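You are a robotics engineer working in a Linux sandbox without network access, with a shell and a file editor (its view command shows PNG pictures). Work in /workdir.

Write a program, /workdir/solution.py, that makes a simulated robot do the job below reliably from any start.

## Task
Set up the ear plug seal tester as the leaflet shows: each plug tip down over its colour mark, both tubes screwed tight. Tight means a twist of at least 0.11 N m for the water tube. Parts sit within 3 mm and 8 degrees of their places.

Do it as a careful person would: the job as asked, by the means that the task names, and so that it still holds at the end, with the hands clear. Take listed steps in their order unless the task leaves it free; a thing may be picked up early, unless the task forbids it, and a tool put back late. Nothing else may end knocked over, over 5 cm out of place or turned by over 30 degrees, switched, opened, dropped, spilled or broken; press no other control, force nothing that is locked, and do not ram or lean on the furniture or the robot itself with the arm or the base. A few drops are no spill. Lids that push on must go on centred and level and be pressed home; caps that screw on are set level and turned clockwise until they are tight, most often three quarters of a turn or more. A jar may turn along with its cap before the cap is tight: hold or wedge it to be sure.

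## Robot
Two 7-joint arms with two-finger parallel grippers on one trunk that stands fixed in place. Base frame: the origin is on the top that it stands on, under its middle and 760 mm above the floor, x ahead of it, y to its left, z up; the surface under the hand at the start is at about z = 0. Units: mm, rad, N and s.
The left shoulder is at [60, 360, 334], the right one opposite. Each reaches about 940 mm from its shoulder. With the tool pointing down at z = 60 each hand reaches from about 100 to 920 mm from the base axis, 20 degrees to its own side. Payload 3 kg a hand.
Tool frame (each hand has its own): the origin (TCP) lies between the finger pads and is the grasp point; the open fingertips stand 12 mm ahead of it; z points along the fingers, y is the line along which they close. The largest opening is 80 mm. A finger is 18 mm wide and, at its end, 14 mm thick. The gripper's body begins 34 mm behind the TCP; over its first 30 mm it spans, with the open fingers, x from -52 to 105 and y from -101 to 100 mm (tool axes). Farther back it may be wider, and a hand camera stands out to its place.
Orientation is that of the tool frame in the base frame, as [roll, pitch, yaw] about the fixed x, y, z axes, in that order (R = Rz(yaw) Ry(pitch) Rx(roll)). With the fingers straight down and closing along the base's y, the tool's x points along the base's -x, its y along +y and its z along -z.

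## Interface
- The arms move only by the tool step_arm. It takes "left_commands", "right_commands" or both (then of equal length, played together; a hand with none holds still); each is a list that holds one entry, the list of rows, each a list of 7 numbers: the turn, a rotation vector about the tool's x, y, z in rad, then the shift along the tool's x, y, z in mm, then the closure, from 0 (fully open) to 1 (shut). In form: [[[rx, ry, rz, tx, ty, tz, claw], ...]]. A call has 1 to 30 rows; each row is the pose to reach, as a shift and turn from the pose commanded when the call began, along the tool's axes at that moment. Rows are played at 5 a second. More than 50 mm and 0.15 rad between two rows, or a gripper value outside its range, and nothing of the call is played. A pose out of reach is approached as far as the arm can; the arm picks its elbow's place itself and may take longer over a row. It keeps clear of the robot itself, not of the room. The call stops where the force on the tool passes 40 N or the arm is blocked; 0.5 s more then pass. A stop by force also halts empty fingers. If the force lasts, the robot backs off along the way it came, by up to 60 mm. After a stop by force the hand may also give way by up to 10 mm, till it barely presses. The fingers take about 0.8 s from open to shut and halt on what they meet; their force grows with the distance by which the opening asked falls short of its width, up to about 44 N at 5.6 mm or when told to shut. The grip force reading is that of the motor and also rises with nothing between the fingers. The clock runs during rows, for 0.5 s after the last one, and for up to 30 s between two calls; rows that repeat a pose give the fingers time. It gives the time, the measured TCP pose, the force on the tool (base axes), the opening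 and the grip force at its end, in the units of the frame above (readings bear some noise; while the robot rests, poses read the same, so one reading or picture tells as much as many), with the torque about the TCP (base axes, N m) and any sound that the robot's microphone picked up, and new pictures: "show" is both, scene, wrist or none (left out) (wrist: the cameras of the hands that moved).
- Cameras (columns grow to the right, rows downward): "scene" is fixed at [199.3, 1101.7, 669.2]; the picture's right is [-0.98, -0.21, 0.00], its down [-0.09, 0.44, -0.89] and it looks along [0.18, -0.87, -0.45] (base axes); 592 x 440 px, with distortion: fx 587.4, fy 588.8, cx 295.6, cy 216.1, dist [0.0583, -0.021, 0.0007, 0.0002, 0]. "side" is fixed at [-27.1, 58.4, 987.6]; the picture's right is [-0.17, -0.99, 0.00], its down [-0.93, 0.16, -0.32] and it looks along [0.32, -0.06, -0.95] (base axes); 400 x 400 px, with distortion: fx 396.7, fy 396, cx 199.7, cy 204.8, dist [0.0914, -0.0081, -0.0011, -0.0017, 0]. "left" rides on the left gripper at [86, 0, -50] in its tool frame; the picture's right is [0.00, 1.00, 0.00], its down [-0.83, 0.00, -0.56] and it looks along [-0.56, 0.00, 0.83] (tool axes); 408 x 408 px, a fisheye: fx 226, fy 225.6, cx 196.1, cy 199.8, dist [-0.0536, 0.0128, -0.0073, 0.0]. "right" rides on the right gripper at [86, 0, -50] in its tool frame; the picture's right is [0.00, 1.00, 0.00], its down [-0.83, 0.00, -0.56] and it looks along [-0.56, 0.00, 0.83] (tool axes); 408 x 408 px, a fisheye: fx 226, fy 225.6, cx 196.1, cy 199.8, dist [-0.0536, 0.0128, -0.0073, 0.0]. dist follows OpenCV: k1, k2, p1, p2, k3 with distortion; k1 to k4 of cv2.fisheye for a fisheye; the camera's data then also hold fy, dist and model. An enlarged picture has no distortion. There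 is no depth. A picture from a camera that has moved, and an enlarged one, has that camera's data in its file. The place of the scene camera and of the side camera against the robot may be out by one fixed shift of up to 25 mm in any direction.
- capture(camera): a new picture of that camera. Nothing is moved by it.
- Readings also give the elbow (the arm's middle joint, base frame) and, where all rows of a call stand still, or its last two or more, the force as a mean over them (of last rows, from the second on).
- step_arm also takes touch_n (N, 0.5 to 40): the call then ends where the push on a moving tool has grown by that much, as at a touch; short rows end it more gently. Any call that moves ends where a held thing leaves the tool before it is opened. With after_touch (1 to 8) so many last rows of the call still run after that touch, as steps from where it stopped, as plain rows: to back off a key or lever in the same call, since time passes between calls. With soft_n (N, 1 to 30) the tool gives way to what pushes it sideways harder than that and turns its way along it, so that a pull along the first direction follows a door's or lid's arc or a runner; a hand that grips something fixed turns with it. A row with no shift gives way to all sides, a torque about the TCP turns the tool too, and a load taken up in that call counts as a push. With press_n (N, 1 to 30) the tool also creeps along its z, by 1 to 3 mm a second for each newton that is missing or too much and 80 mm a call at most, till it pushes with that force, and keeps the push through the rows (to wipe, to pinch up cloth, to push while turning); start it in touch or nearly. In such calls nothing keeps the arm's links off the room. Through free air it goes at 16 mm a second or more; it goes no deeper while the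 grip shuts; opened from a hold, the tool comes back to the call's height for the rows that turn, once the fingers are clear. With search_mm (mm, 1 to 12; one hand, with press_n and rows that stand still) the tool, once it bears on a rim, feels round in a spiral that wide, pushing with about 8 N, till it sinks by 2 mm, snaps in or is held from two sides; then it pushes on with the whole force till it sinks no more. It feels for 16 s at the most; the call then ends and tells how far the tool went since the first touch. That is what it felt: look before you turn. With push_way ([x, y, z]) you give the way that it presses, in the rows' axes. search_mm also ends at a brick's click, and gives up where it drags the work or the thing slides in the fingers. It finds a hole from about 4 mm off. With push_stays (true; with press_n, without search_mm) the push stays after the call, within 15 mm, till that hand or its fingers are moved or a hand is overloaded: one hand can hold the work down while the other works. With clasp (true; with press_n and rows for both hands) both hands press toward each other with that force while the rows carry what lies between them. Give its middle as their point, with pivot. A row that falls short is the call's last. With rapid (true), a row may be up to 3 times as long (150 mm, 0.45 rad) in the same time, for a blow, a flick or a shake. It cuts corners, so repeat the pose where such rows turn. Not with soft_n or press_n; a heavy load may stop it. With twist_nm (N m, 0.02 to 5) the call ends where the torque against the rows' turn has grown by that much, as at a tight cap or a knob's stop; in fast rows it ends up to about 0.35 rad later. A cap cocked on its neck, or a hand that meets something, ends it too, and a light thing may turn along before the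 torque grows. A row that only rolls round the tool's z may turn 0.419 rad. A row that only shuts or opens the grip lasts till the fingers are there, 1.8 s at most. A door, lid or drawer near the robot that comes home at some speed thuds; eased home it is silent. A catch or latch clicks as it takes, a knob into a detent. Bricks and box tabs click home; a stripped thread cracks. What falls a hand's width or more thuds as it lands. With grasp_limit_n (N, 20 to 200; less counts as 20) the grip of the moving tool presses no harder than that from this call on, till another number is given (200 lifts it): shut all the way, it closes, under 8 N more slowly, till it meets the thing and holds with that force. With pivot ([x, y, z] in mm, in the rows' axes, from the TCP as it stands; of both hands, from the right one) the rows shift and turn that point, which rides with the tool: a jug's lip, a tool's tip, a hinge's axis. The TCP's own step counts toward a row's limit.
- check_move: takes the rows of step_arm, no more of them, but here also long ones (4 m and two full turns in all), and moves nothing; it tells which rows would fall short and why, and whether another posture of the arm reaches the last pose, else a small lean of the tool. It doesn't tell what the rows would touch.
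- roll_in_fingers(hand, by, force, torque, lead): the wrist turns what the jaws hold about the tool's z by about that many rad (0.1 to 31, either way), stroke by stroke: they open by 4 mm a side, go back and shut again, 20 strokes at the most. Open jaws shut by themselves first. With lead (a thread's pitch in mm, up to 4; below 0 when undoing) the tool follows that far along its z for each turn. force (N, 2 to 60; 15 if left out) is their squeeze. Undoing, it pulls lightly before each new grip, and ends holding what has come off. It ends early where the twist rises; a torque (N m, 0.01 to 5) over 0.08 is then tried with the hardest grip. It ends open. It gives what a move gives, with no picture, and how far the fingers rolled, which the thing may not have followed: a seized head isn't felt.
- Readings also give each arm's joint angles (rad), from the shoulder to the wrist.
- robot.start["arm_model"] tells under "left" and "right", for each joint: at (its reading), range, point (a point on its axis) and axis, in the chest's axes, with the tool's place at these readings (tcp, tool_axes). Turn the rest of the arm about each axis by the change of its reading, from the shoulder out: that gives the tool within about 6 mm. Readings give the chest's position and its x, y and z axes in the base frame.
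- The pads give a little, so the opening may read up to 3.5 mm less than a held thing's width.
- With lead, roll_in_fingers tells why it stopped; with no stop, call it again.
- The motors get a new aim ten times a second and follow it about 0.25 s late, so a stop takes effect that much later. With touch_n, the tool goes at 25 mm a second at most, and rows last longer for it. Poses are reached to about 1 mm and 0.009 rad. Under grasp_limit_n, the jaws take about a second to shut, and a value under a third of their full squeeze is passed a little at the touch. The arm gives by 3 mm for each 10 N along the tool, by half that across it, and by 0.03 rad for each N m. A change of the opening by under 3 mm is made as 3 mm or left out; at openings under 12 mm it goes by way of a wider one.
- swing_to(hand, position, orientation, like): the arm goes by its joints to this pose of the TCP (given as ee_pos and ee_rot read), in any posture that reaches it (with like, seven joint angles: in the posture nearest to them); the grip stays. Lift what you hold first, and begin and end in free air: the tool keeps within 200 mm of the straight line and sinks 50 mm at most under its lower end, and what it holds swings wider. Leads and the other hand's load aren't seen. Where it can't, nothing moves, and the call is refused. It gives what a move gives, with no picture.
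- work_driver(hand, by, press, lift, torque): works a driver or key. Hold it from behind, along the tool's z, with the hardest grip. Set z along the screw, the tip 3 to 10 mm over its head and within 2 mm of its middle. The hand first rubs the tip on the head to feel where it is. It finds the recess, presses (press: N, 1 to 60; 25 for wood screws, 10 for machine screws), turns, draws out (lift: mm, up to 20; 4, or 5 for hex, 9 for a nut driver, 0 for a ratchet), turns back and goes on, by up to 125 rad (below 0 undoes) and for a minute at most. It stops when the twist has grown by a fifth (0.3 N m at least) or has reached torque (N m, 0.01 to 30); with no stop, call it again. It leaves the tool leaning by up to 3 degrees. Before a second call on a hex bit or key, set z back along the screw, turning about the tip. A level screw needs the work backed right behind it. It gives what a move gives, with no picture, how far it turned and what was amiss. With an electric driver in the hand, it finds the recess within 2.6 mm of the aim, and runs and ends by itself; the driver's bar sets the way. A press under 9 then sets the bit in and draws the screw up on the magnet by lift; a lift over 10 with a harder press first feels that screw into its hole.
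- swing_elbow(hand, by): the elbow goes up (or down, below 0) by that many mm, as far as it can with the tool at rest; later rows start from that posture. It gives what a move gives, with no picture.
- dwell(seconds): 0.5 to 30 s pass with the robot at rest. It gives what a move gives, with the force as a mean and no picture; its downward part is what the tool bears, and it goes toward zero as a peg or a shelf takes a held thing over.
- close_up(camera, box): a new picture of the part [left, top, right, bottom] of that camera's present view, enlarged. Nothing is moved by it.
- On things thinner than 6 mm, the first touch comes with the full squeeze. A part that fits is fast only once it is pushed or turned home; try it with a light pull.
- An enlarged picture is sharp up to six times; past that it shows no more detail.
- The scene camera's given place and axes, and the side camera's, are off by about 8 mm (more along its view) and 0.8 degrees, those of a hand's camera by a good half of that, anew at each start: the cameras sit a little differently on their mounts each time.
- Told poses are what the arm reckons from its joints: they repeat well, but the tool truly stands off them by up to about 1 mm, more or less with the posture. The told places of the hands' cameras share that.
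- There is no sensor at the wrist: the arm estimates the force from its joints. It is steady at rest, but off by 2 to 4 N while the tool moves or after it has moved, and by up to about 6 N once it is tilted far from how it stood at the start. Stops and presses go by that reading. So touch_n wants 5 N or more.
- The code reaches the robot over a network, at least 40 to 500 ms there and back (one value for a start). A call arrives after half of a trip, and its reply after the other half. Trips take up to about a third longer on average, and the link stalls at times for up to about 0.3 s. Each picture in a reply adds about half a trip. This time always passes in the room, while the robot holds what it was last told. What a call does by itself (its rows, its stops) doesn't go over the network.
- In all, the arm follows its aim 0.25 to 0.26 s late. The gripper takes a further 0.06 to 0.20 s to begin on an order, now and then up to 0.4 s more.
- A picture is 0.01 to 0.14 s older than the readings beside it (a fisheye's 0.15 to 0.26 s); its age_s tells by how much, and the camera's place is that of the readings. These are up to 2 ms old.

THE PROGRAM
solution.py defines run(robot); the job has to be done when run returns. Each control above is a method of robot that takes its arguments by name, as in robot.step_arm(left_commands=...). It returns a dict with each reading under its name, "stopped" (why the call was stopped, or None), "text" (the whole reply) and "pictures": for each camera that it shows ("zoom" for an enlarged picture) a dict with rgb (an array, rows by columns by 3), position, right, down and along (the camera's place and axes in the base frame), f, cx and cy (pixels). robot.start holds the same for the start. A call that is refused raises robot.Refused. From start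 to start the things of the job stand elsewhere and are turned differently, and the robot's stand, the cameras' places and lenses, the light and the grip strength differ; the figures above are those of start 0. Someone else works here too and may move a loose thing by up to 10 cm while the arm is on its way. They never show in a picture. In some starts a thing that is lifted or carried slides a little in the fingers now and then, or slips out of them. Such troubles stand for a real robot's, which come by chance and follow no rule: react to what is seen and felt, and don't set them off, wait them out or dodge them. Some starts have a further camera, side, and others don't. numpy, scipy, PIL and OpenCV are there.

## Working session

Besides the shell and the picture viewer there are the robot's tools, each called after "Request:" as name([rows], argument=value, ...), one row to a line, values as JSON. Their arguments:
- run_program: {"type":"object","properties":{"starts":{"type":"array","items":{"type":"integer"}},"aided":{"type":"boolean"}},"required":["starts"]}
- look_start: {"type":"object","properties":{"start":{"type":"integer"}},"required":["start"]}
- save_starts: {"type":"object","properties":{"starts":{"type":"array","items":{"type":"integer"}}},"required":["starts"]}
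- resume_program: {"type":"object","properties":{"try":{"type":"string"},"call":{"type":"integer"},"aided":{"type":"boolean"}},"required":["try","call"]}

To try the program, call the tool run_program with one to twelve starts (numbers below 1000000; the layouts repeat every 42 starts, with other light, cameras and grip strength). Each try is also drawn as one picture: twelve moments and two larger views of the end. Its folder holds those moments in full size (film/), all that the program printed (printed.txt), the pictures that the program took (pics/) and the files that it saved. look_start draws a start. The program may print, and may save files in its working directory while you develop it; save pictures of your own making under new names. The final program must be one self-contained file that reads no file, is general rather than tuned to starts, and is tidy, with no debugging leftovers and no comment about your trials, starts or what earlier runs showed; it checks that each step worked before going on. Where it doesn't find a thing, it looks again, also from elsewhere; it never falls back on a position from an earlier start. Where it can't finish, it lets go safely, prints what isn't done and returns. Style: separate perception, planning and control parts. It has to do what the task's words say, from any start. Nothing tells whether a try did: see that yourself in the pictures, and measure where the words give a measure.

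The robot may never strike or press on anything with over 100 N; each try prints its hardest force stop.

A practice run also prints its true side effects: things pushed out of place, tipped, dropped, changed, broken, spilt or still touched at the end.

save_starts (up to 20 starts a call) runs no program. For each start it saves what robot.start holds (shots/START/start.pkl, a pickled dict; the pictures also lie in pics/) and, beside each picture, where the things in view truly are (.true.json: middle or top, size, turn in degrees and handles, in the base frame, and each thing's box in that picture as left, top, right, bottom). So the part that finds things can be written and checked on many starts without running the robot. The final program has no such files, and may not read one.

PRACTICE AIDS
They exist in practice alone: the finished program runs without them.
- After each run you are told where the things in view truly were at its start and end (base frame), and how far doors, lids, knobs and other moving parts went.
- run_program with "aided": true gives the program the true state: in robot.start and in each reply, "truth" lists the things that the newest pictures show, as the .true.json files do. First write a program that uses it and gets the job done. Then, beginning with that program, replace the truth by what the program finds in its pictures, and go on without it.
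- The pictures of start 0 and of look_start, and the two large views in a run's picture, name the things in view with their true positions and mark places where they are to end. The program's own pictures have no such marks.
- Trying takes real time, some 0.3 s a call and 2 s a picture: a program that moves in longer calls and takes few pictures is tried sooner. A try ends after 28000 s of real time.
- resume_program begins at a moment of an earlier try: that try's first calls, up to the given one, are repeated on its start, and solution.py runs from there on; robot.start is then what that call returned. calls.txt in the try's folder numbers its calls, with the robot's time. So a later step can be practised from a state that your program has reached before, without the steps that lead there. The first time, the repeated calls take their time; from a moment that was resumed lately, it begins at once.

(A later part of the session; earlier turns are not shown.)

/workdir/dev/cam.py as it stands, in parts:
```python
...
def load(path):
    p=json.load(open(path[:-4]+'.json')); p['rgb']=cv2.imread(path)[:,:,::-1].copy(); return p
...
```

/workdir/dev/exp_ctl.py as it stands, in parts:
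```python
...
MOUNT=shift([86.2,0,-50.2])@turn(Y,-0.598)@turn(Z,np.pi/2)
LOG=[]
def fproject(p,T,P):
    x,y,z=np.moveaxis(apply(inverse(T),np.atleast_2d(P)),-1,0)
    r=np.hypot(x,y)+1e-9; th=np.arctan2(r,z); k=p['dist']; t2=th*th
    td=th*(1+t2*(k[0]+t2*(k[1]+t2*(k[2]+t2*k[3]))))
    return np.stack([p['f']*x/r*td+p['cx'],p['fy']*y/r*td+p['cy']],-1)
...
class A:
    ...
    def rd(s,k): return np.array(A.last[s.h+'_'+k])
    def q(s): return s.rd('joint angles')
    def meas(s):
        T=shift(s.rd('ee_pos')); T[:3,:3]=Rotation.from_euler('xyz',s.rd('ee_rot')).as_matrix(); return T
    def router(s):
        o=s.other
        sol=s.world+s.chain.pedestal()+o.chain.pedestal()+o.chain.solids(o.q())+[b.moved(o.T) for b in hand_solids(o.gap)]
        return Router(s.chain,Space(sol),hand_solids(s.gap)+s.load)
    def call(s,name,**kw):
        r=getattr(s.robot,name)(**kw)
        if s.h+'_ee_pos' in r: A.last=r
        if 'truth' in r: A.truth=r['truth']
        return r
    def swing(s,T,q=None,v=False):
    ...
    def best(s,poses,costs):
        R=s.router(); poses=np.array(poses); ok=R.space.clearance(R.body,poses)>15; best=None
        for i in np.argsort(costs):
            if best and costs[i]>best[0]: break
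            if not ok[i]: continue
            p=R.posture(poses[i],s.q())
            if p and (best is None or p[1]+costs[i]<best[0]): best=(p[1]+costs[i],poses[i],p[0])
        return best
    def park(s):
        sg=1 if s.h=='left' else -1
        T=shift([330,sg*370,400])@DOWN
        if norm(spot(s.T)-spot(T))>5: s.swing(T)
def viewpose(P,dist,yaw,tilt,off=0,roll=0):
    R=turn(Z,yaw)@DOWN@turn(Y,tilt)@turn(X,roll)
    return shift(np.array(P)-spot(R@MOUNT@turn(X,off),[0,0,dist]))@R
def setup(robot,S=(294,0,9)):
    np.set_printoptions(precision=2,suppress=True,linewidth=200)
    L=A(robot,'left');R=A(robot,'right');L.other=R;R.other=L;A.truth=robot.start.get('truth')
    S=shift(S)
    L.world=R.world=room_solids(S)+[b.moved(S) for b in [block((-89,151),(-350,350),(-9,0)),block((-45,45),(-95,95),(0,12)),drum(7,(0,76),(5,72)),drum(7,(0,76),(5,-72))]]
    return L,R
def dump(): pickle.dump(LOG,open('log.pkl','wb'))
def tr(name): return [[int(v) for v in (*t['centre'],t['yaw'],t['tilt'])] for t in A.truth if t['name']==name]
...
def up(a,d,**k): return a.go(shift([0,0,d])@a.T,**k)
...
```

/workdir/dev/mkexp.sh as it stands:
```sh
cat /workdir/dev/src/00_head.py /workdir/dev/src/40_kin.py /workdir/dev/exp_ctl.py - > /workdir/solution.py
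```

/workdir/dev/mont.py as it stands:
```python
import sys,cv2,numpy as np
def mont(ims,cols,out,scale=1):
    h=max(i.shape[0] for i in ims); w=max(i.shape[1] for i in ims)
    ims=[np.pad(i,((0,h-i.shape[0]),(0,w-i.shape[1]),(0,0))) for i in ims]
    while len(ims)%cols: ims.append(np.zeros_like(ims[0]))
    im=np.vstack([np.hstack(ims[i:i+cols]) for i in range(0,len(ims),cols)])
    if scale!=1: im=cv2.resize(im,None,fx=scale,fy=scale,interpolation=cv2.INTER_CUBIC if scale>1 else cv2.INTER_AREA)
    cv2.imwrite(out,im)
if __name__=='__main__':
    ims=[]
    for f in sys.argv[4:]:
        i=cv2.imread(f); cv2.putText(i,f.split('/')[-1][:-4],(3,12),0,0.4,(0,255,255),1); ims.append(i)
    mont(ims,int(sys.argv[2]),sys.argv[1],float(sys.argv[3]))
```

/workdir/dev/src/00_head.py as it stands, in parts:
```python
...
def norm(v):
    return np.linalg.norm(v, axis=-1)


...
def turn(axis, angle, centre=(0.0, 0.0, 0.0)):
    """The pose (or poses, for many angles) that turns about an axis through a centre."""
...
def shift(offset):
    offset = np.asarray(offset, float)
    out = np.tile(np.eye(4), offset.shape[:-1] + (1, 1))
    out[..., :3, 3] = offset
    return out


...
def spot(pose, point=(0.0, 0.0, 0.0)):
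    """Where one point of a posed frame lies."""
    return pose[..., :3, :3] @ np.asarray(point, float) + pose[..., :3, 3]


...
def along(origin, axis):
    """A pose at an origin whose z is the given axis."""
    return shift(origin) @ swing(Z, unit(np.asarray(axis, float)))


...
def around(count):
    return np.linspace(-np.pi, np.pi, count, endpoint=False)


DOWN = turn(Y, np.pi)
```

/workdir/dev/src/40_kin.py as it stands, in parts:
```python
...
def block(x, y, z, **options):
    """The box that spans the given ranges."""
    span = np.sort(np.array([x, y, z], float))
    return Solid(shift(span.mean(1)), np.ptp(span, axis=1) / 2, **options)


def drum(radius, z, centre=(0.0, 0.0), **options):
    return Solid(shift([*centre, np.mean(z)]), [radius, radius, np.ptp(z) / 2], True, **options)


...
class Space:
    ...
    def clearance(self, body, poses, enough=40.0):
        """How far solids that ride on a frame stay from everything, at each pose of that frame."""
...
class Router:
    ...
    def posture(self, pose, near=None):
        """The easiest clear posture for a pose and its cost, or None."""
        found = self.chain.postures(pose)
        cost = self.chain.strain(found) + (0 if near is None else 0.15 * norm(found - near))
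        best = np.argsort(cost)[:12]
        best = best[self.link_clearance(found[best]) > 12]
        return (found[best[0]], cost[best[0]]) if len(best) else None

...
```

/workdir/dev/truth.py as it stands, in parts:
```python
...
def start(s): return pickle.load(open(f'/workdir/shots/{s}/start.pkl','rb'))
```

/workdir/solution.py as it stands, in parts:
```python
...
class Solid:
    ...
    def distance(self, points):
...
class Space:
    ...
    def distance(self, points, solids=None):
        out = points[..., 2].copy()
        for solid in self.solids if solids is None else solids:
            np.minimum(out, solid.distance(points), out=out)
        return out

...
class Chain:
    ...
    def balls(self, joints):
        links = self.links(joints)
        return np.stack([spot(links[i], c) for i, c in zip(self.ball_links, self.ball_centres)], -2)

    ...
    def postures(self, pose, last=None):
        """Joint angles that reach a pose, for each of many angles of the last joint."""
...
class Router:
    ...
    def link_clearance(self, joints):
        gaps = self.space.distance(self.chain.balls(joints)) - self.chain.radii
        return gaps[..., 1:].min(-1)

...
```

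View /workdir/tmp/a.png

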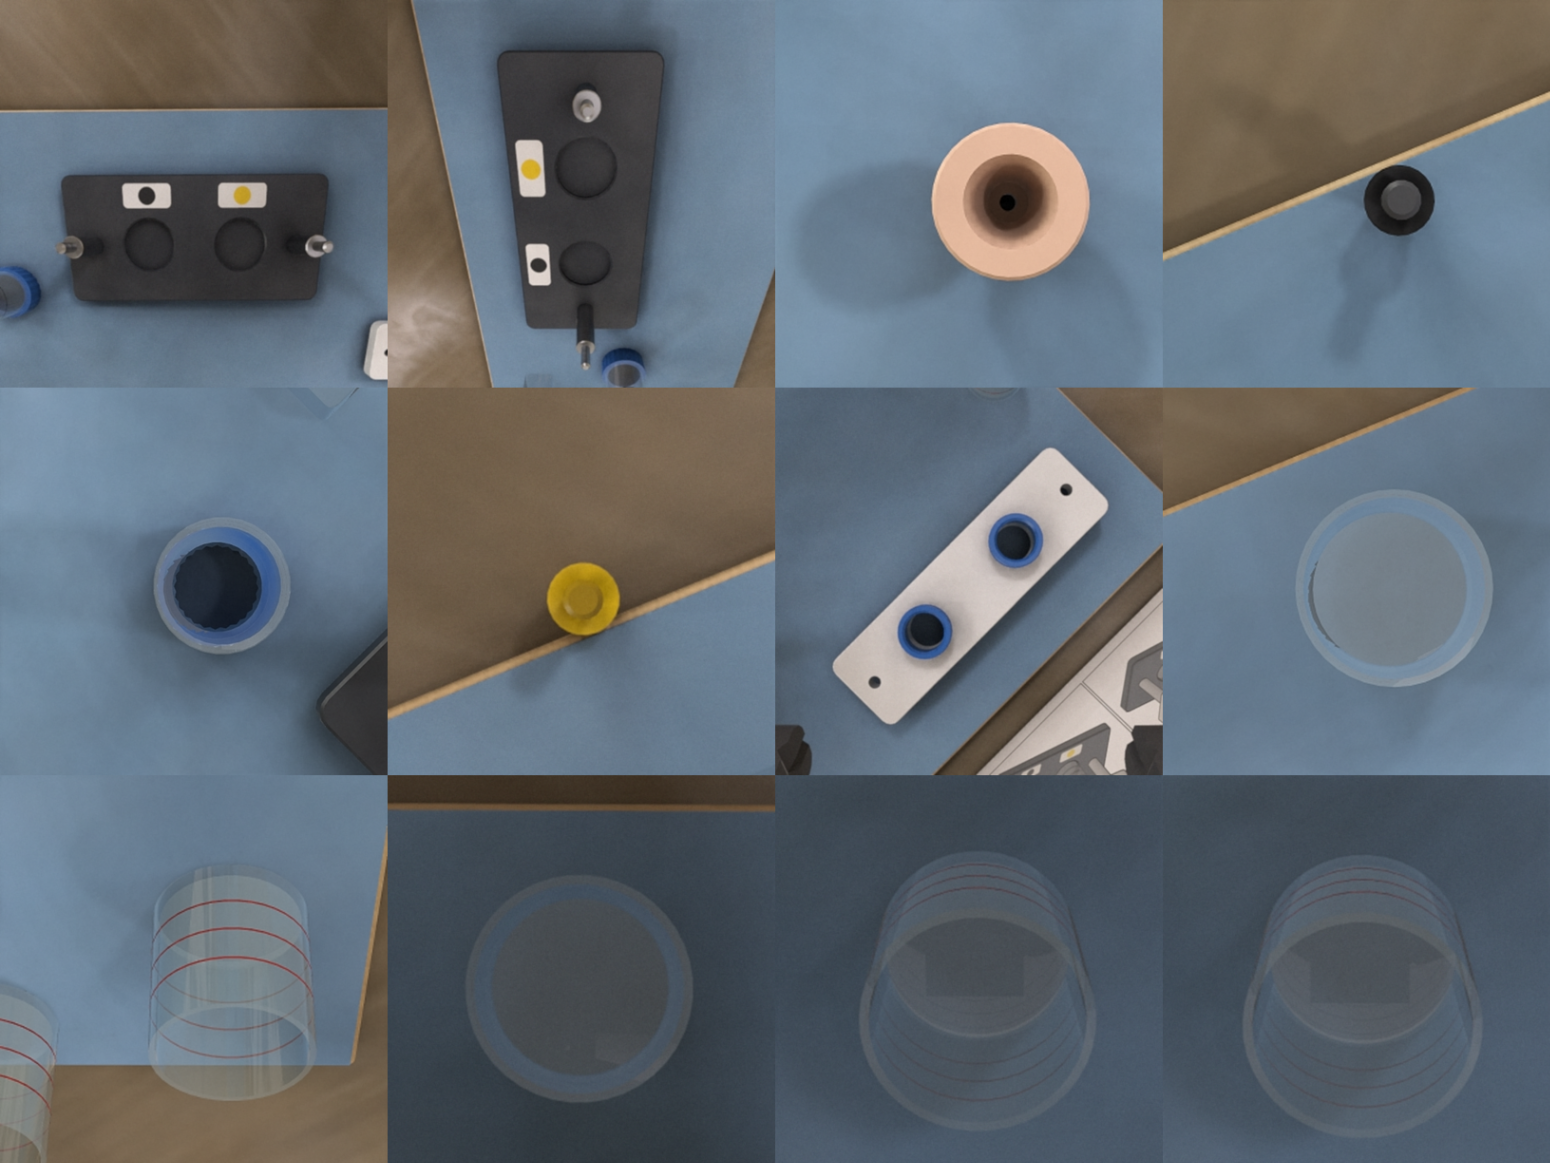

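View /workdir/tmp/b.png

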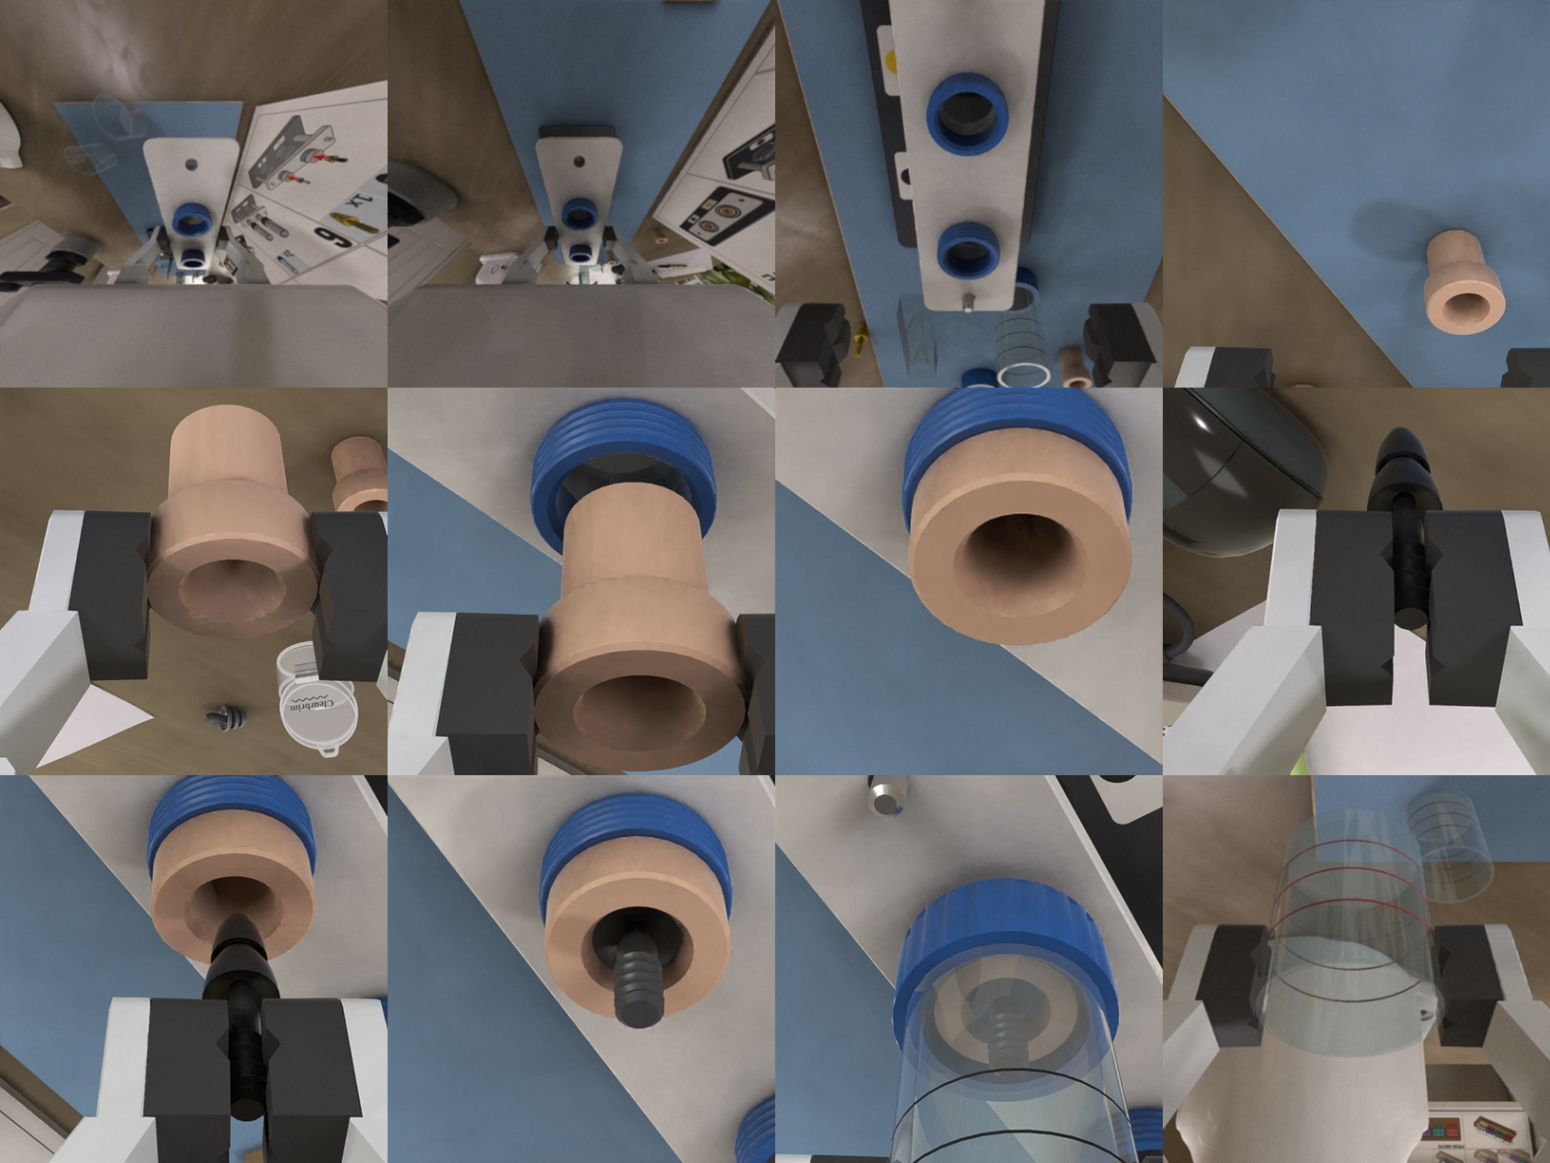

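```bash
cd /workdir; python3 - <<E
import pickle
s=pickle.load(open('shots/3/start.pkl','rb'))
print([k for k in s]); print({k:v for k,v in s['pictures']['left'].items() if k!='rgb'})
s=pickle.load(open('shots/13/start.pkl','rb'))
print({k:v for k,v in s['pictures']['left'].items() if k!='rgb'})
E
cat > dev/collect.py <<'E'
def boxzoom(a,P,tag,**info):
    uv=fproject(a.lens,a.meas()@MOUNT,P); c=(uv.min(0)+uv.max(0))/2; h=np.clip(np.ptp(uv,axis=0)/2,34,200); c=np.clip(c,h,408-h)
    box=[int(v) for v in (*(c-h),*(c+h))]
    r=a.call('close_up',camera=a.h,box=box)
    LOG.append(dict(tag=tag,hand=a.h,pic=r['pictures']['zoom'],gap=float(a.rd('finger_gap')),q=a.q(),truth=r.get('truth'),tool=a.meas(),box=box,t=A.last['t'],**info))
def run(robot):
    w=time.time()
    T0=robot.start['truth']; lf=[t for t in T0 if t['name']=='tester leaflet'][0]['centre']
    S=np.array([294-50*(lf[0]<535),50*(lf[1]>160),9.])
    L,R=setup(robot,S)
    names=('drip cup','model ear canal','test ear plug','tester deck','water tube')
    parts=[t for t in T0 if t['name'] in names]
    L.world=R.world=L.world+[block((-200,900),(-700,700),(0,30))]+[drum(90 if 'deck' in t['name'] else 40 if t['tilt']>5 else 20,t['foot_top_z'],t['centre'][:2]) for t in parts]
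    try:
        for a in (L,R):
            a.lens=robot.start['pictures'][a.h]; up(a,380-spot(a.T)[2],step=45)
        R.park()
        for a,sg in ((L,1),(R,-1)):
            st=viewpose([300,215*sg,0],380,0,0.598)
            assert a.swing(st); a.call('dwell',seconds=0.5)
            cross=np.array([X,Y,-X,-Y])
            boxzoom(a,[300,215*sg,0]+400*cross,'wide')
            for dx in (-165,0,165):
                for dy in (-165,0,165): boxzoom(a,[300+dx,215*sg+dy,0]+120*cross,'tile')
            boxzoom(a,S+[0,0,30]+115*cross,'stand')
            for yaw,tilt in ((0,0.1),(-1.3*sg,0.5),(-2.6*sg,0.35)):
                b=a.best([viewpose(S+[0,0,30],230,yaw+d,tilt,0.12) for d in (0,.2,-.2,.4,-.4)],np.array([0,1,1,2,2]))
                if b and a.swing(b[1],b[2]): a.call('dwell',seconds=0.5); boxzoom(a,S+np.array([[x,y,z] for x,z in((-45,12),(45,12),(0,76)) for y in(-97,97)]),'stand')
                else: print('no view',a.h,yaw)
            a.park()
        print('survey done',A.last['t'],time.time()-w)
        for a,sg in ((L,1),(R,-1)):
            for t in sorted([t for t in parts if (t['centre'][1]>0)==(sg>0)],key=lambda t:np.arctan2(t['centre'][1]-360*sg,t['centre'][0]-60)):
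                c=np.array(t['centre']); top=np.r_[c[:2],t['foot_top_z'][1]]
                Ts=[shift(top+[0,0,75])@turn(Z,y)@DOWN@turn(Y,p) for p in (0,.4,-.4,.7) for y in around(16)]
                co=np.repeat([0,1,1,2.] if t['tilt']<50 else [1,.5,.5,0],16)+np.random.rand(64)*.6
                Rt=a.router(); co+=50*(Rt.space.clearance(Rt.body,shift([0,0,-48])@np.array(Ts))<3)
                co+=[0 if c0<40 and Rt.posture(shift([0,0,-48])@T) else 50 for T,c0 in zip(Ts,co)]
                b=a.best(Ts,co)
                if not b or b[0]>40 or not a.swing(b[1],b[2]): print('skip',t['name'],c); continue
                for k in (0,1):
                    if k: up(a,-48,hold=2,step=20)
                    else: a.call('dwell',seconds=0.5)
                    rad=norm(np.array(t['size'])[[0,2]])/2+14
                    boxzoom(a,c+rad*cross@along(c,c-spot(a.meas()@MOUNT))[:3,:3].T,'near' if k else 'far',part=t)
                    if not any(u['name']==t['name'] and norm(np.array(u['centre'])-c)<4 for u in A.truth): print('MOVED',t['name'],c,tr(t['name'])); break
            a.park()
    finally:
        dump(); print('end',A.last['t'],time.time()-w)
E
sh dev/mkexp.sh < dev/collect.py
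```

```text
['stopped', 'text', 't', 'left_ee_pos', 'left_ee_rot', 'left_wrist_force', 'left_torque', 'left_finger_gap', 'left_finger_force', 'left_joint angles', 'left_elbow', 'right_ee_pos', 'right_ee_rot', 'right_wrist_force', 'right_torque', 'right_finger_gap', 'right_finger_force', 'right_joint angles', 'right_elbow', 'chest position', 'chest axes', 'pictures', 'arm_model']
{'position': array([516.7, 141.1, 374. ]), 'right': array([-4.e-04,  1.e+00,  7.e-04]), 'down': array([ 0.8267, -0.    ,  0.5626]), 'along': array([ 5.626e-01,  8.000e-04, -8.267e-01]), 'f': 226.0, 'cx': 196.1, 'cy': 199.8, 'fy': 225.6, 'dist': array([-0.0536,  0.0128, -0.0073,  0.    ]), 'model': 'fisheye', 'age_s': 0.181}
{'position': array([533.8, 221.6, 382. ]), 'right': array([9.0e-04, 1.0e+00, 2.4e-03]), 'down': array([ 0.8276, -0.0021,  0.5613]), 'along': array([ 0.5613,  0.0016, -0.8276]), 'f': 226.0, 'cx': 196.1, 'cy': 199.8, 'fy': 225.6, 'dist': array([-0.0536,  0.0128, -0.0073,  0.    ]), 'model': 'fisheye', 'age_s': 0.196}
```

Request:
run_program(starts=[0,2,9,33], aided=true)

```text
start 0: the program ran to its end; ended at 53 s after 49 calls; force stops 0; side effects: none; picture: runs/011_start0/film.png
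truly, at the start (base frame, mm): tester deck middle [411.0, 256.0, 25.0], turned -85.0 degrees; drip cup middle [222.0, 238.0, 29.0], turned 132.0 degrees; model ear canal middle [387.0, -3.0, 24.0], turned -91.0 degrees; test ear plug middle [212.0, -250.0, 24.0], turned -77.0 degrees; drip cup middle [190.0, 161.0, 25.0], turned -34.0 degrees; model ear canal middle [209.0, -32.0, 24.0], turned -153.0 degrees; test ear plug middle [193.0, -190.0, 15.0], turned 38.0 degrees; water tube middle [517.0, -143.0, 18.0], turned 82.0 degrees; water tube middle [369.0, -332.0, 46.0], turned -9.0 degrees; tester leaflet middle [560.0, 135.0, 133.0], turned -90.0 degrees; ear plug case lid middle [653.0, -137.0, 28.0], turned to 26.0 degrees (shut 0.0, open 170.0); usb plug middle [540.0, -426.0, 47.0], turned -154.0 degrees; laptop power plug middle [463.0, -468.0, 78.0], turned -154.0 degrees; right mouse button middle [448.0, -404.0, 25.0], slid to -0.0 (shut 0.0, open 1.0); computer mouse middle [474.0, -401.0, 17.0], turned -141.0 degrees; ear plug case middle [656.0, -136.0, 8.0], turned -73.0 degrees
truly, at the end (base frame, mm): tester deck middle [411.0, 256.0, 25.0], turned -85.0 degrees; drip cup middle [222.0, 238.0, 29.0], turned 132.0 degrees; model ear canal middle [387.0, -3.0, 24.0], turned -91.0 degrees; test ear plug middle [212.0, -250.0, 24.0], turned -77.0 degrees; drip cup middle [190.0, 161.0, 25.0], turned -34.0 degrees; model ear canal middle [209.0, -32.0, 24.0], turned -153.0 degrees; test ear plug middle [193.0, -190.0, 15.0], turned 38.0 degrees; water tube middle [517.0, -143.0, 18.0], turned 82.0 degrees; water tube middle [369.0, -332.0, 46.0], turned -9.0 degrees; camera swivel arm middle [306.0, -585.0, 383.0], turned to -0.0 degrees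 (shut -90.0, open 90.0); camera head middle [303.0, -595.0, 386.0], turned to -0.0 degrees (shut -45.0, open 45.0); pocket camera middle [300.0, -601.0, 334.0], turned -112.0 degrees; small camera plug middle [327.0, -612.0, 299.0], turned -112.0 degrees; mobile phone middle [253.0, -654.0, 324.0], turned -112.0 degrees; table tripod middle [301.0, -577.0, 182.0], turned -90.0 degrees; camera cable middle [414.0, -531.0, 132.0]
truly, parts that move: ear plug case lid turns from 0 (shut) to 170 (open) degrees: 26 at the start, 26 to 26 on the way, 26 at the end; right mouse button slides from 0 (shut) to 1 (open) mm: -0 at the start, -0 to -0 on the way, -0 at the end; camera swivel arm turns from -90 (shut) to 90 (open) degrees: -0 at the start, -0 to -0 on the way, -0 at the end; camera head turns from -45 (shut) to 45 (open) degrees: -0 at the start, -0 to -0 on the way, -0 at the end; left mouse button slides from 0 (shut) to 1 (open) mm: -0 at the start, -0 to -0 on the way, -0 at the end
swing None dq 0.83 dt 2.6 wall 1.3 qerr [-0.19  0.01  0.2   0.    0.02 -0.01 -0.02] [ 1.8 -1.  -3.4 -0.4 -0.3 -0.1] []
survey done 52.5 59.851755142211914
skip drip cup [190. 161.  25.]
skip drip cup [222. 238.  29.]
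skip tester deck [411. 256.  25.]
skip water tube [ 369. -332.   46.]
skip water tube [ 517. -143.   18.]
skip test ear plug [ 212. -250.   24.]
skip model ear canal [387.  -3.  24.]
skip test ear plug [ 193. -190.   15.]
skip model ear canal [209. -32.  24.]
end 52.5 65.899578332901

start 2: the program ran to its end; ended at 48 s after 49 calls; force stops 0; side effects: none; picture: runs/011_start2/film.png
truly, at the start (base frame, mm): tester deck middle [255.0, 331.0, 22.0], turned 162.0 degrees; drip cup middle [167.0, -4.0, 29.0], turned -175.0 degrees; model ear canal middle [340.0, -163.0, 24.0], turned 16.0 degrees; test ear plug middle [309.0, -255.0, 24.0], turned -70.0 degrees; drip cup middle [300.0, 235.0, 29.0], turned -45.0 degrees; model ear canal middle [131.0, -89.0, 11.0], turned 107.0 degrees; test ear plug middle [242.0, -226.0, 24.0], turned 88.0 degrees; water tube middle [451.0, -140.0, 37.0], turned -4.0 degrees; water tube middle [77.0, -245.0, 18.0], turned 82.0 degrees; sheet of notes middle [680.0, -398.0, 0.0], its own corners [[507.0, -365.0, 0.0], [691.0, -574.0, 0.0], [853.0, -431.0, 0.0], [668.0, -222.0, 1.0]], 100% lying open; ballpoint pen middle [640.0, -381.0, 5.0], turned 3.0 degrees; pen button middle [579.0, -385.0, 5.0], slid to -0.0 (shut 0.0, open 5.0); folded shot list middle [757.0, -464.0, 1.0], its own corners [[846.0, -457.0, 1.0], [846.0, -457.0, 1.0], [731.0, -550.0, 1.0], [731.0, -550.0, 1.0]], 53% lying open; tester leaflet middle [510.0, 135.0, 133.0], turned -90.0 degrees; usb plug middle [490.0, -426.0, 47.0], turned -154.0 degrees; right key middle [502.0, -481.0, 58.0], slid to -0.0 (shut 0.0, open 1.0)
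truly, at the end (base frame, mm): tester deck middle [255.0, 331.0, 22.0], turned 162.0 degrees; drip cup middle [167.0, -4.0, 29.0], turned -175.0 degrees; model ear canal middle [340.0, -163.0, 24.0], turned 16.0 degrees; test ear plug middle [309.0, -255.0, 24.0], turned -70.0 degrees; drip cup middle [300.0, 235.0, 29.0], turned -45.0 degrees; model ear canal middle [131.0, -89.0, 11.0], turned 107.0 degrees; test ear plug middle [242.0, -226.0, 24.0], turned 88.0 degrees; water tube middle [451.0, -140.0, 37.0], turned -4.0 degrees; water tube middle [77.0, -245.0, 18.0], turned 82.0 degrees; camera swivel arm middle [256.0, -585.0, 383.0], turned to -0.0 degrees (shut -90.0, open 90.0); camera head middle [253.0, -595.0, 386.0], turned to -0.0 degrees (shut -45.0, open 45.0); pocket camera middle [250.0, -601.0, 334.0], turned -112.0 degrees; small camera plug middle [277.0, -612.0, 299.0], turned -112.0 degrees; camera cable middle [364.0, -531.0, 132.0]; table tripod middle [251.0, -577.0, 182.0], turned -90.0 degrees; mobile phone middle [203.0, -654.0, 324.0], turned -112.0 degrees
truly, parts that move: pen button slides from 0 (shut) to 5 (open) mm: -0 at the start, -0 to -0 on the way, -0 at the end; right key slides from 0 (shut) to 1 (open) mm: -0 at the start, -0 to -0 on the way, -0 at the end; down key slides from 0 (shut) to 1 (open) mm: -0 at the start, -0 to -0 on the way, -0 at the end; camera swivel arm turns from -90 (shut) to 90 (open) degrees: -0 at the start, -0 to -0 on the way, -0 at the end; camera head turns from -45 (shut) to 45 (open) degrees: -0 at the start, -0 to -0 on the way, -0 at the end; right mouse button slides from 0 (shut) to 1 (open) mm: -0 at the start, -0 to -0 on the way, -0 at the end; left mouse button slides from 0 (shut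) to 1 (open) mm: -0 at the start, -0 to -0 on the way, -0 at the end; mouse wheel turns from 0 (shut) to 360 (open) degrees: -0 at the start, -0 to -0 on the way, -0 at the end
swing None dq 0.82 dt 2.4 wall 1.4 qerr [-0.11  0.    0.11  0.    0.02 -0.01 -0.02] [-0.4 -3.  -3.4 -0.2  0.1  0. ] []
survey done 47.9 55.41840577125549
skip drip cup [300. 235.  29.]
skip tester deck [255. 331.  22.]
skip test ear plug [ 309. -255.   24.]
skip water tube [ 451. -140.   37.]
skip model ear canal [ 340. -163.   24.]
skip test ear plug [ 242. -226.   24.]
skip drip cup [167.  -4.  29.]
skip model ear canal [131. -89.  11.]
skip water tube [  77. -245.   18.]
end 47.9 61.466299533843994

start 9: the program ran to its end; ended at 59 s after 49 calls; force stops 0; side effects: none; picture: runs/011_start9/film.png
truly, at the start (base frame, mm): tester deck middle [323.0, 363.0, 17.0], turned 6.0 degrees; drip cup middle [292.0, 243.0, 29.0], turned -47.0 degrees; model ear canal middle [423.0, 122.0, 24.0], turned -91.0 degrees; test ear plug middle [195.0, -76.0, 15.0], turned 135.0 degrees; drip cup middle [192.0, 149.0, 25.0], turned 32.0 degrees; model ear canal middle [333.0, -279.0, 24.0], turned -119.0 degrees; test ear plug middle [216.0, -233.0, 15.0], turned -136.0 degrees; water tube middle [440.0, -186.0, 46.0], turned 25.0 degrees; water tube middle [516.0, -276.0, 18.0], turned -107.0 degrees; tester leaflet middle [560.0, 135.0, 133.0], turned -90.0 degrees; ear plug case lid middle [653.0, -137.0, 28.0], turned to 26.0 degrees (shut 0.0, open 170.0); usb plug middle [540.0, -426.0, 47.0], turned -154.0 degrees; laptop power plug middle [463.0, -468.0, 78.0], turned -154.0 degrees; ear plug case middle [655.0, -136.0, 8.0], turned -73.0 degrees; right key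 middle [552.0, -481.0, 58.0], slid to -0.0 (shut 0.0, open 1.0); three-flange ear plug middle [709.0, -181.0, 6.0], turned 68.0 degrees
truly, at the end (base frame, mm): tester deck middle [323.0, 363.0, 17.0], turned 6.0 degrees; drip cup middle [292.0, 243.0, 29.0], turned -47.0 degrees; model ear canal middle [423.0, 122.0, 24.0], turned -91.0 degrees; test ear plug middle [195.0, -76.0, 15.0], turned 135.0 degrees; drip cup middle [192.0, 149.0, 25.0], turned 32.0 degrees; model ear canal middle [333.0, -279.0, 24.0], turned -119.0 degrees; test ear plug middle [216.0, -233.0, 15.0], turned -136.0 degrees; water tube middle [440.0, -186.0, 46.0], turned 25.0 degrees; water tube middle [516.0, -276.0, 18.0], turned -107.0 degrees; camera swivel arm middle [306.0, -585.0, 383.0], turned to -0.0 degrees (shut -90.0, open 90.0); pocket camera middle [300.0, -601.0, 334.0], turned -112.0 degrees; small camera plug middle [327.0, -612.0, 299.0], turned -112.0 degrees; mobile phone middle [253.0, -655.0, 324.0], turned -112.0 degrees; table tripod middle [301.0, -578.0, 182.0], turned -90.0 degrees; camera cable middle [414.0, -531.0, 132.0]; laptop power plug middle [463.0, -468.0, 78.0], turned -154.0 degrees
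truly, parts that move: ear plug case lid turns from 0 (shut) to 170 (open) degrees: 26 at the start, 26 to 26 on the way, 26 at the end; right key slides from 0 (shut) to 1 (open) mm: -0 at the start, -0 to -0 on the way, -0 at the end; slash key slides from 0 (shut) to 1 (open) mm: -0 at the start, -0 to -0 on the way, -0 at the end; camera swivel arm turns from -90 (shut) to 90 (open) degrees: -0 at the start, -0 to -0 on the way, -0 at the end; camera head turns from -45 (shut) to 45 (open) degrees: -0 at the start, -0 to -0 on the way, -0 at the end; right mouse button slides from 0 (shut) to 1 (open) mm: -0 at the start, -0 to -0 on the way, -0 at the end; mouse wheel turns from 0 (shut) to 360 (open) degrees: -0 at the start, -0 to -0 on the way, -0 at the end; left mouse button slides from 0 (shut) to 1 (open) mm: -0 at the start, -0 to -0 on the way, -0 at the end
swing None dq 0.83 dt 2.8 wall 1.4 qerr [-0.2   0.    0.2   0.    0.02 -0.01 -0.01] [-1.8  1.   0.6 -0.  -0.1 -0.4] []
swing None dq 0.83 dt 2.8 wall 1.4 qerr [-0.2   0.    0.2   0.    0.02 -0.01 -0.02] [ 3.9  1.  -6.2  0.1  0.  -0.4] []
survey done 59.1 63.040674448013306
skip drip cup [192. 149.  25.]
skip model ear canal [423. 122.  24.]
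skip drip cup [292. 243.  29.]
skip tester deck [323. 363.  17.]
skip water tube [ 516. -276.   18.]
skip model ear canal [ 333. -279.   24.]
skip water tube [ 440. -186.   46.]
skip test ear plug [ 216. -233.   15.]
skip test ear plug [195. -76.  15.]
end 59.1 67.92643141746521

start 33: the program ran to its end; ended at 49 s after 49 calls; force stops 0; side effects: none; picture: runs/011_start33/film.png
truly, at the start (base frame, mm): tester deck middle [389.0, 329.0, 22.0], turned -99.0 degrees; drip cup middle [304.0, 315.0, 29.0], turned -68.0 degrees; model ear canal middle [381.0, 101.0, 24.0], turned 38.0 degrees; test ear plug middle [270.0, -365.0, 6.0], turned -172.0 degrees; drip cup middle [163.0, 194.0, 18.0], turned -85.0 degrees; model ear canal middle [247.0, -126.0, 24.0], turned -32.0 degrees; test ear plug middle [350.0, -299.0, 24.0], turned 127.0 degrees; water tube middle [408.0, -4.0, 46.0], turned -153.0 degrees; water tube middle [137.0, -212.0, 18.0], turned -101.0 degrees; ear plug case lid middle [653.0, -137.0, 28.0], turned to 26.0 degrees (shut 0.0, open 170.0); ear plug case middle [656.0, -136.0, 8.0], turned -73.0 degrees; tester leaflet middle [561.0, 134.0, 133.0], turned -91.0 degrees; three-flange ear plug middle [709.0, -181.0, 6.0], turned 68.0 degrees; three-flange ear plug middle [687.0, -71.0, 6.0], turned -67.0 degrees; usb plug middle [540.0, -426.0, 47.0], turned -154.0 degrees; computer mouse middle [474.0, -401.0, 17.0], turned -141.0 degrees
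truly, at the end (base frame, mm): tester deck middle [389.0, 329.0, 22.0], turned -99.0 degrees; drip cup middle [304.0, 315.0, 29.0], turned -68.0 degrees; model ear canal middle [381.0, 101.0, 24.0], turned 38.0 degrees; test ear plug middle [270.0, -365.0, 6.0], turned -172.0 degrees; drip cup middle [163.0, 194.0, 18.0], turned -85.0 degrees; model ear canal middle [247.0, -126.0, 24.0], turned -32.0 degrees; test ear plug middle [350.0, -299.0, 24.0], turned 127.0 degrees; water tube middle [408.0, -4.0, 46.0], turned -153.0 degrees; water tube middle [137.0, -212.0, 18.0], turned -101.0 degrees; small camera plug middle [327.0, -612.0, 299.0], turned -112.0 degrees; mobile phone middle [253.0, -654.0, 324.0], turned -112.0 degrees; table tripod middle [301.0, -577.0, 182.0], turned -90.0 degrees; camera cable middle [414.0, -531.0, 132.0]; laptop power plug middle [463.0, -468.0, 78.0], turned -154.0 degrees; laptop lid middle [504.0, -648.0, 206.0], turned to 113.5 degrees (shut 0.0, open 135.0); delete key middle [492.0, -526.0, 84.0], slid to -0.0 (shut 0.0, open 1.0)
truly, parts that move: ear plug case lid turns from 0 (shut) to 170 (open) degrees: 26 at the start, 26 to 26 on the way, 26 at the end; laptop power button slides from 0 (shut) to 1 (open) mm: -0 at the start, -0 to -0 on the way, -0 at the end; laptop lid turns from 0 (shut) to 135 (open) degrees: 113.5 at the start, 113.5 to 113.5 on the way, 113.5 at the end; delete key slides from 0 (shut) to 1 (open) mm: -0 at the start, -0 to -0 on the way, -0 at the end; slash key slides from 0 (shut) to 1 (open) mm: -0 at the start, -0 to -0 on the way, -0 at the end; right mouse button slides from 0 (shut) to 1 (open) mm: -0 at the start, -0 to -0 on the way, -0 at the end; mouse wheel turns from 0 (shut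) to 360 (open) degrees: -0 at the start, -0 to -0 on the way, -0 at the end; left mouse button slides from 0 (shut) to 1 (open) mm: -0 at the start, -0 to -0 on the way, -0 at the end
swing None dq 0.83 dt 2.5 wall 1.2 qerr [-0.2   0.    0.2   0.    0.02 -0.01 -0.01] [ 2.8  1.  -3.4 -0.3  0.4  0.1] []
survey done 48.5 56.29374051094055
skip drip cup [163. 194.  18.]
skip model ear canal [381. 101.  24.]
skip drip cup [304. 315.  29.]
skip tester deck [389. 329.  22.]
skip test ear plug [ 270. -365.    6.]
skip test ear plug [ 350. -299.   24.]
skip water tube [408.  -4.  46.]
skip model ear canal [ 247. -126.   24.]
skip water tube [ 137. -212.   18.]
end 48.5 62.8274667263031
```

```bash
ls /workdir/runs
```

```text
004_start3
005_start17
006_start1
007_start1
008_start1
009_start1
010_start1
011_start0
011_start2
011_start33
011_start9
```

```bash
cd /workdir/dev; cat > /tmp/t.py <<'E'
import sys; sys.path.insert(0,'/workdir/dev')
import pickle
L=pickle.load(open('/workdir/runs/011_start0/log.pkl','rb'))
print([t for t in L[0]['truth'] if 'cup' in t['name']])
for e in L[:14]: print(e['tag'],e['box'],e['pic']['rgb'].shape,e['pic']['f'],e['pic']['cx'],e['pic']['cy'],e['t'],e['q'])
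from mont import mont
ims=[e['pic']['rgb'][:,:,::-1] for e in L]
mont(ims,7,'/workdir/tmp/a.png',0.66)
E
python3 /tmp/t.py; grep -n "def tr" -A1 exp_ctl.py
```

```text
[{'name': 'drip cup', 'centre': [222.0, 238.0, 29.0], 'size': [36.0, 36.0, 40.0], 'yaw': 132.0, 'tilt': 0, 'foot_top_z': [9.0, 49.0]}, {'name': 'drip cup', 'centre': [190.0, 161.0, 25.0], 'size': [36.0, 36.0, 40.0], 'yaw': -34.0, 'tilt': 21, 'foot_top_z': [-3.0, 52.0]}]
wide [18, 22, 373, 377] (408, 408, 3) 95.1 203.8 203.8 8.0 [ 0.229 -0.293  0.115  2.47   0.218  1.538  0.258]
tile [60, 64, 171, 175] (408, 408, 3) 542.3 468.4 467.9 8.0 [ 0.229 -0.293  0.115  2.47   0.218  1.538  0.258]
tile [131, 57, 260, 173] (408, 408, 3) 575.0 205.8 464.4 8.0 [ 0.229 -0.293  0.115  2.47   0.218  1.538  0.258]
tile [221, 64, 332, 175] (408, 408, 3) 542.7 -60.4 468.0 8.0 [ 0.229 -0.293  0.115  2.47   0.218  1.538  0.258]
tile [53, 135, 169, 264] (408, 408, 3) 574.0 464.3 204.8 8.0 [ 0.229 -0.293  0.115  2.47   0.218  1.538  0.258]
tile [127, 131, 265, 268] (408, 408, 3) 619.1 204.2 204.7 8.0 [ 0.229 -0.293  0.115  2.47   0.218  1.538  0.258]
tile [222, 135, 338, 264] (408, 408, 3) 576.0 -53.4 204.8 8.0 [ 0.229 -0.293  0.115  2.47   0.218  1.538  0.258]
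tile [59, 224, 171, 336] (408, 408, 3) 535.0 467.7 -58.1 8.0 [ 0.229 -0.293  0.115  2.47   0.218  1.538  0.258]
tile [131, 226, 260, 342] (408, 408, 3) 576.0 205.8 -55.2 8.0 [ 0.229 -0.293  0.115  2.47   0.218  1.538  0.258]
tile [221, 225, 332, 336] (408, 408, 3) 541.0 -59.9 -61.1 8.0 [ 0.229 -0.293  0.115  2.47   0.218  1.538  0.258]
stand [27, 132, 131, 261] (408, 408, 3) 524.2 550.1 215.1 8.0 [ 0.229 -0.293  0.115  2.47   0.218  1.538  0.258]
stand [89, 130, 302, 202] (408, 408, 3) 378.0 205.2 268.8 16.5 [ 1.002 -0.103 -0.021  2.58   0.122  0.726  0.885]
stand [137, 69, 255, 277] (408, 408, 3) 384.4 203.9 265.8 20.8 [ 1.112  0.286 -0.042  2.053 -0.101  1.292 -0.18 ]
stand [98, 93, 286, 242] (408, 408, 3) 412.0 214.2 278.3 24.7 [ 1.513 -0.08  -0.349  2.564 -0.543  0.78  -1.021]
90:def tr(name): return [[int(v) for v in (*t['centre'],t['yaw'],t['tilt'])] for t in A.truth if t['name']==name]
91-def topyaw(a,P,ys=None,cost=None,up=60):
```

View /workdir/tmp/a.png

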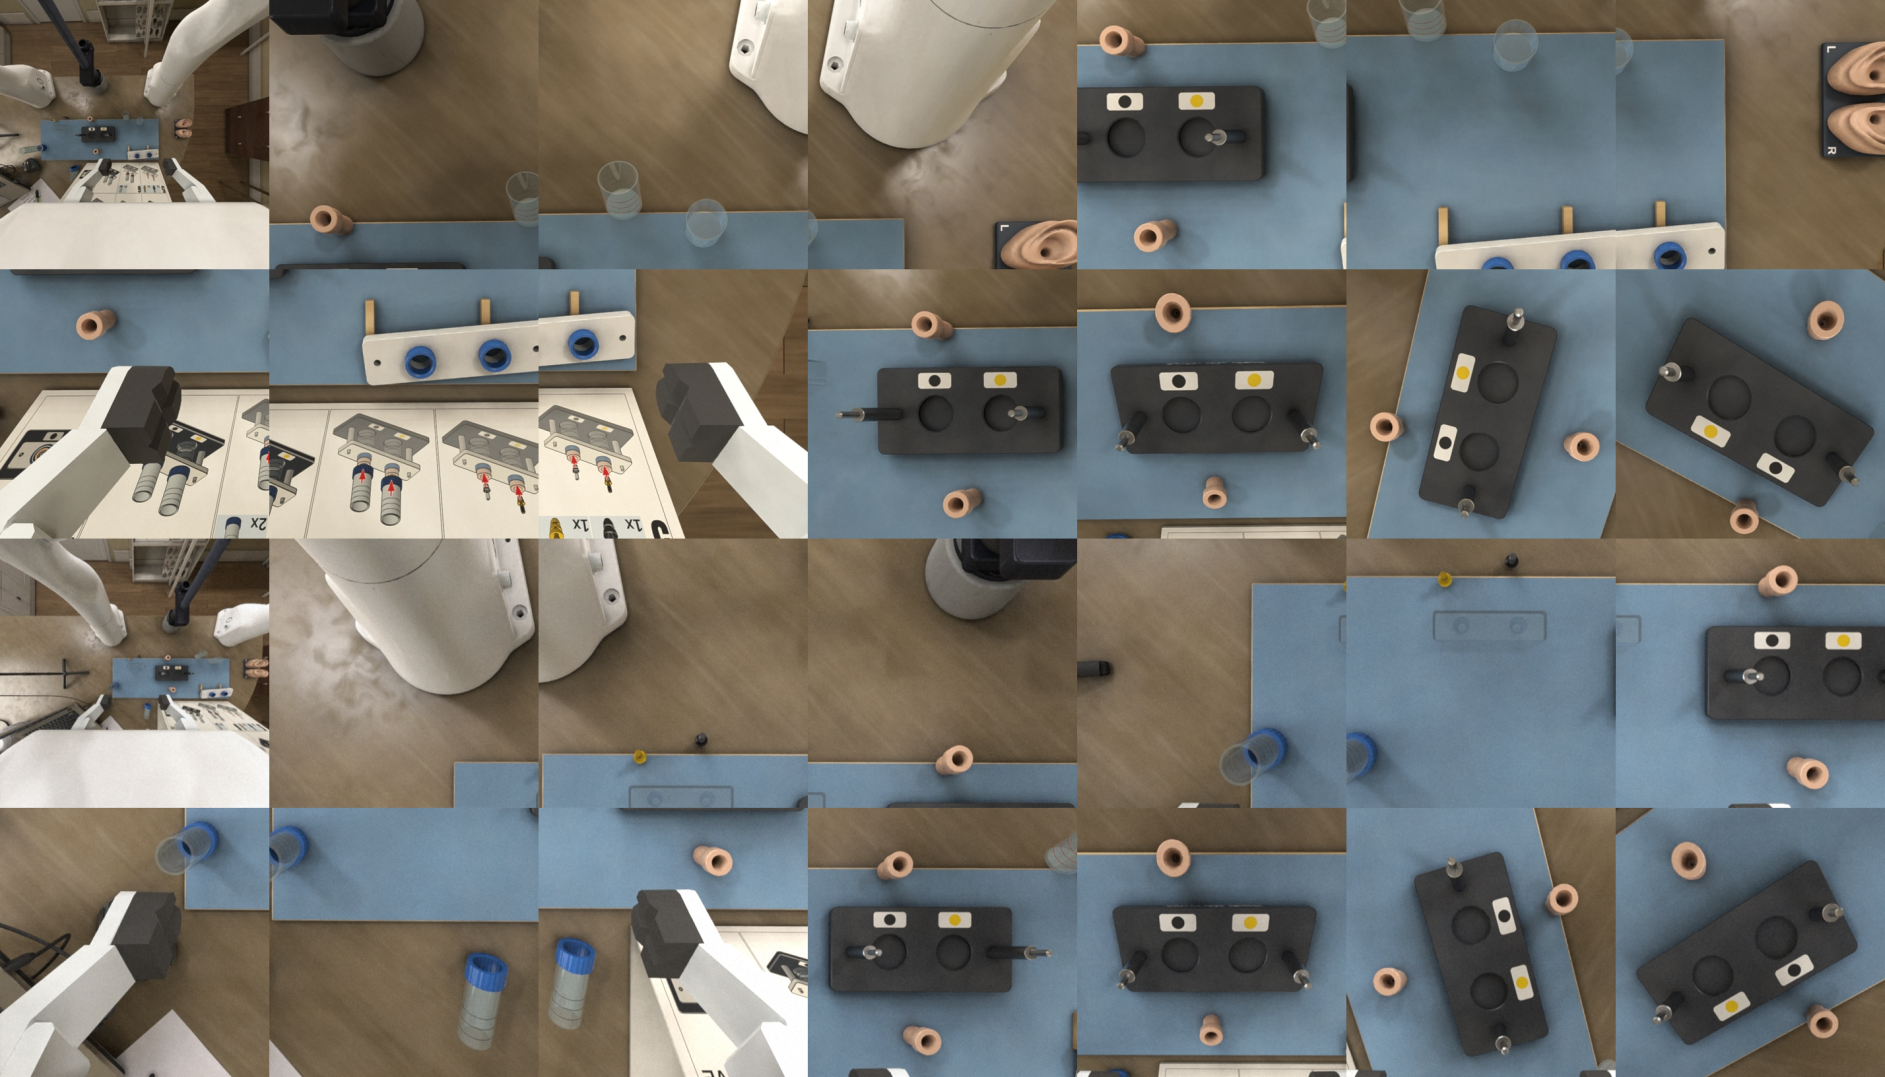

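```bash
cd /workdir; cat > /tmp/t.py <<'E'
import sys,pickle
exec(open('/workdir/solution.py').read())
class Rb: start=pickle.load(open('/workdir/shots/0/start.pkl','rb'))
lg=pickle.load(open('/workdir/runs/011_start0/log.pkl','rb'))
L,R=setup(Rb,[294,0,9])
names=('drip cup','model ear canal','test ear plug','tester deck','water tube')
parts=[t for t in lg[0]['truth'] if t['name'] in names]
L.world=R.world=L.world+[block((-200,900),(-700,700),(0,30))]+[drum(90 if 'deck' in t['name'] else 40 if t['tilt']>5 else 20,t['foot_top_z'],t['centre'][:2]) for t in parts]
Rt=R.router()
Ts=np.array([shift([212,-250,114])@turn(Z,y)@DOWN for y in around(16)])
print(Rt.space.clearance(Rt.body,Ts),Rt.space.clearance(Rt.body,shift([0,0,-48])@Ts))
print([Rt.posture(T) for T in Ts[:4]])
q=R.chain.postures(Ts[3]); print(len(q)); print(Rt.link_clearance(q)); print(Rt.space.distance(R.chain.balls(q[0]))-R.chain.radii)
E
python3 /tmp/t.py
```

```text
[40.   40.   40.   40.   24.26  6.8   7.06 18.85 37.44 12.37 11.23 30.85 24.26  6.8   7.06 18.85] [24.   24.   24.   24.   24.    6.19  6.48 18.62 24.    2.37  1.23 20.85 24.    6.19  6.48 18.62]
[(array([-0.75, -0.22,  1.17,  2.89, -2.6 , -0.39, -0.1 ]), np.float64(2.915757752413167)), (array([ 2.01, -0.22, -1.17,  2.89,  2.58, -0.39,  0.99]), np.float64(2.8993777667032568)), (array([-0.77, -0.23,  1.17,  2.9 , -2.57, -0.39, -0.92]), np.float64(2.8967726105065372)), (array([-0.75, -0.22,  1.17,  2.89, -2.59, -0.39, -1.29]), np.float64(2.9123577114620995))]
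36
[52.37 53.01 53.01 53.   53.   53.   53.   53.   53.   53.   53.   52.99 52.99 52.99 52.99 52.99 52.99 52.99 52.44 53.01 53.01 53.01 53.01 53.01 53.   53.   53.   53.   53.   53.   53.   52.99 52.99
 52.99 52.99 52.99]
[ 38.23 110.83 167.31 177.73  85.29 179.52 153.05 108.02  82.38  52.37  67.49  68.49  68.49  53.01]
```

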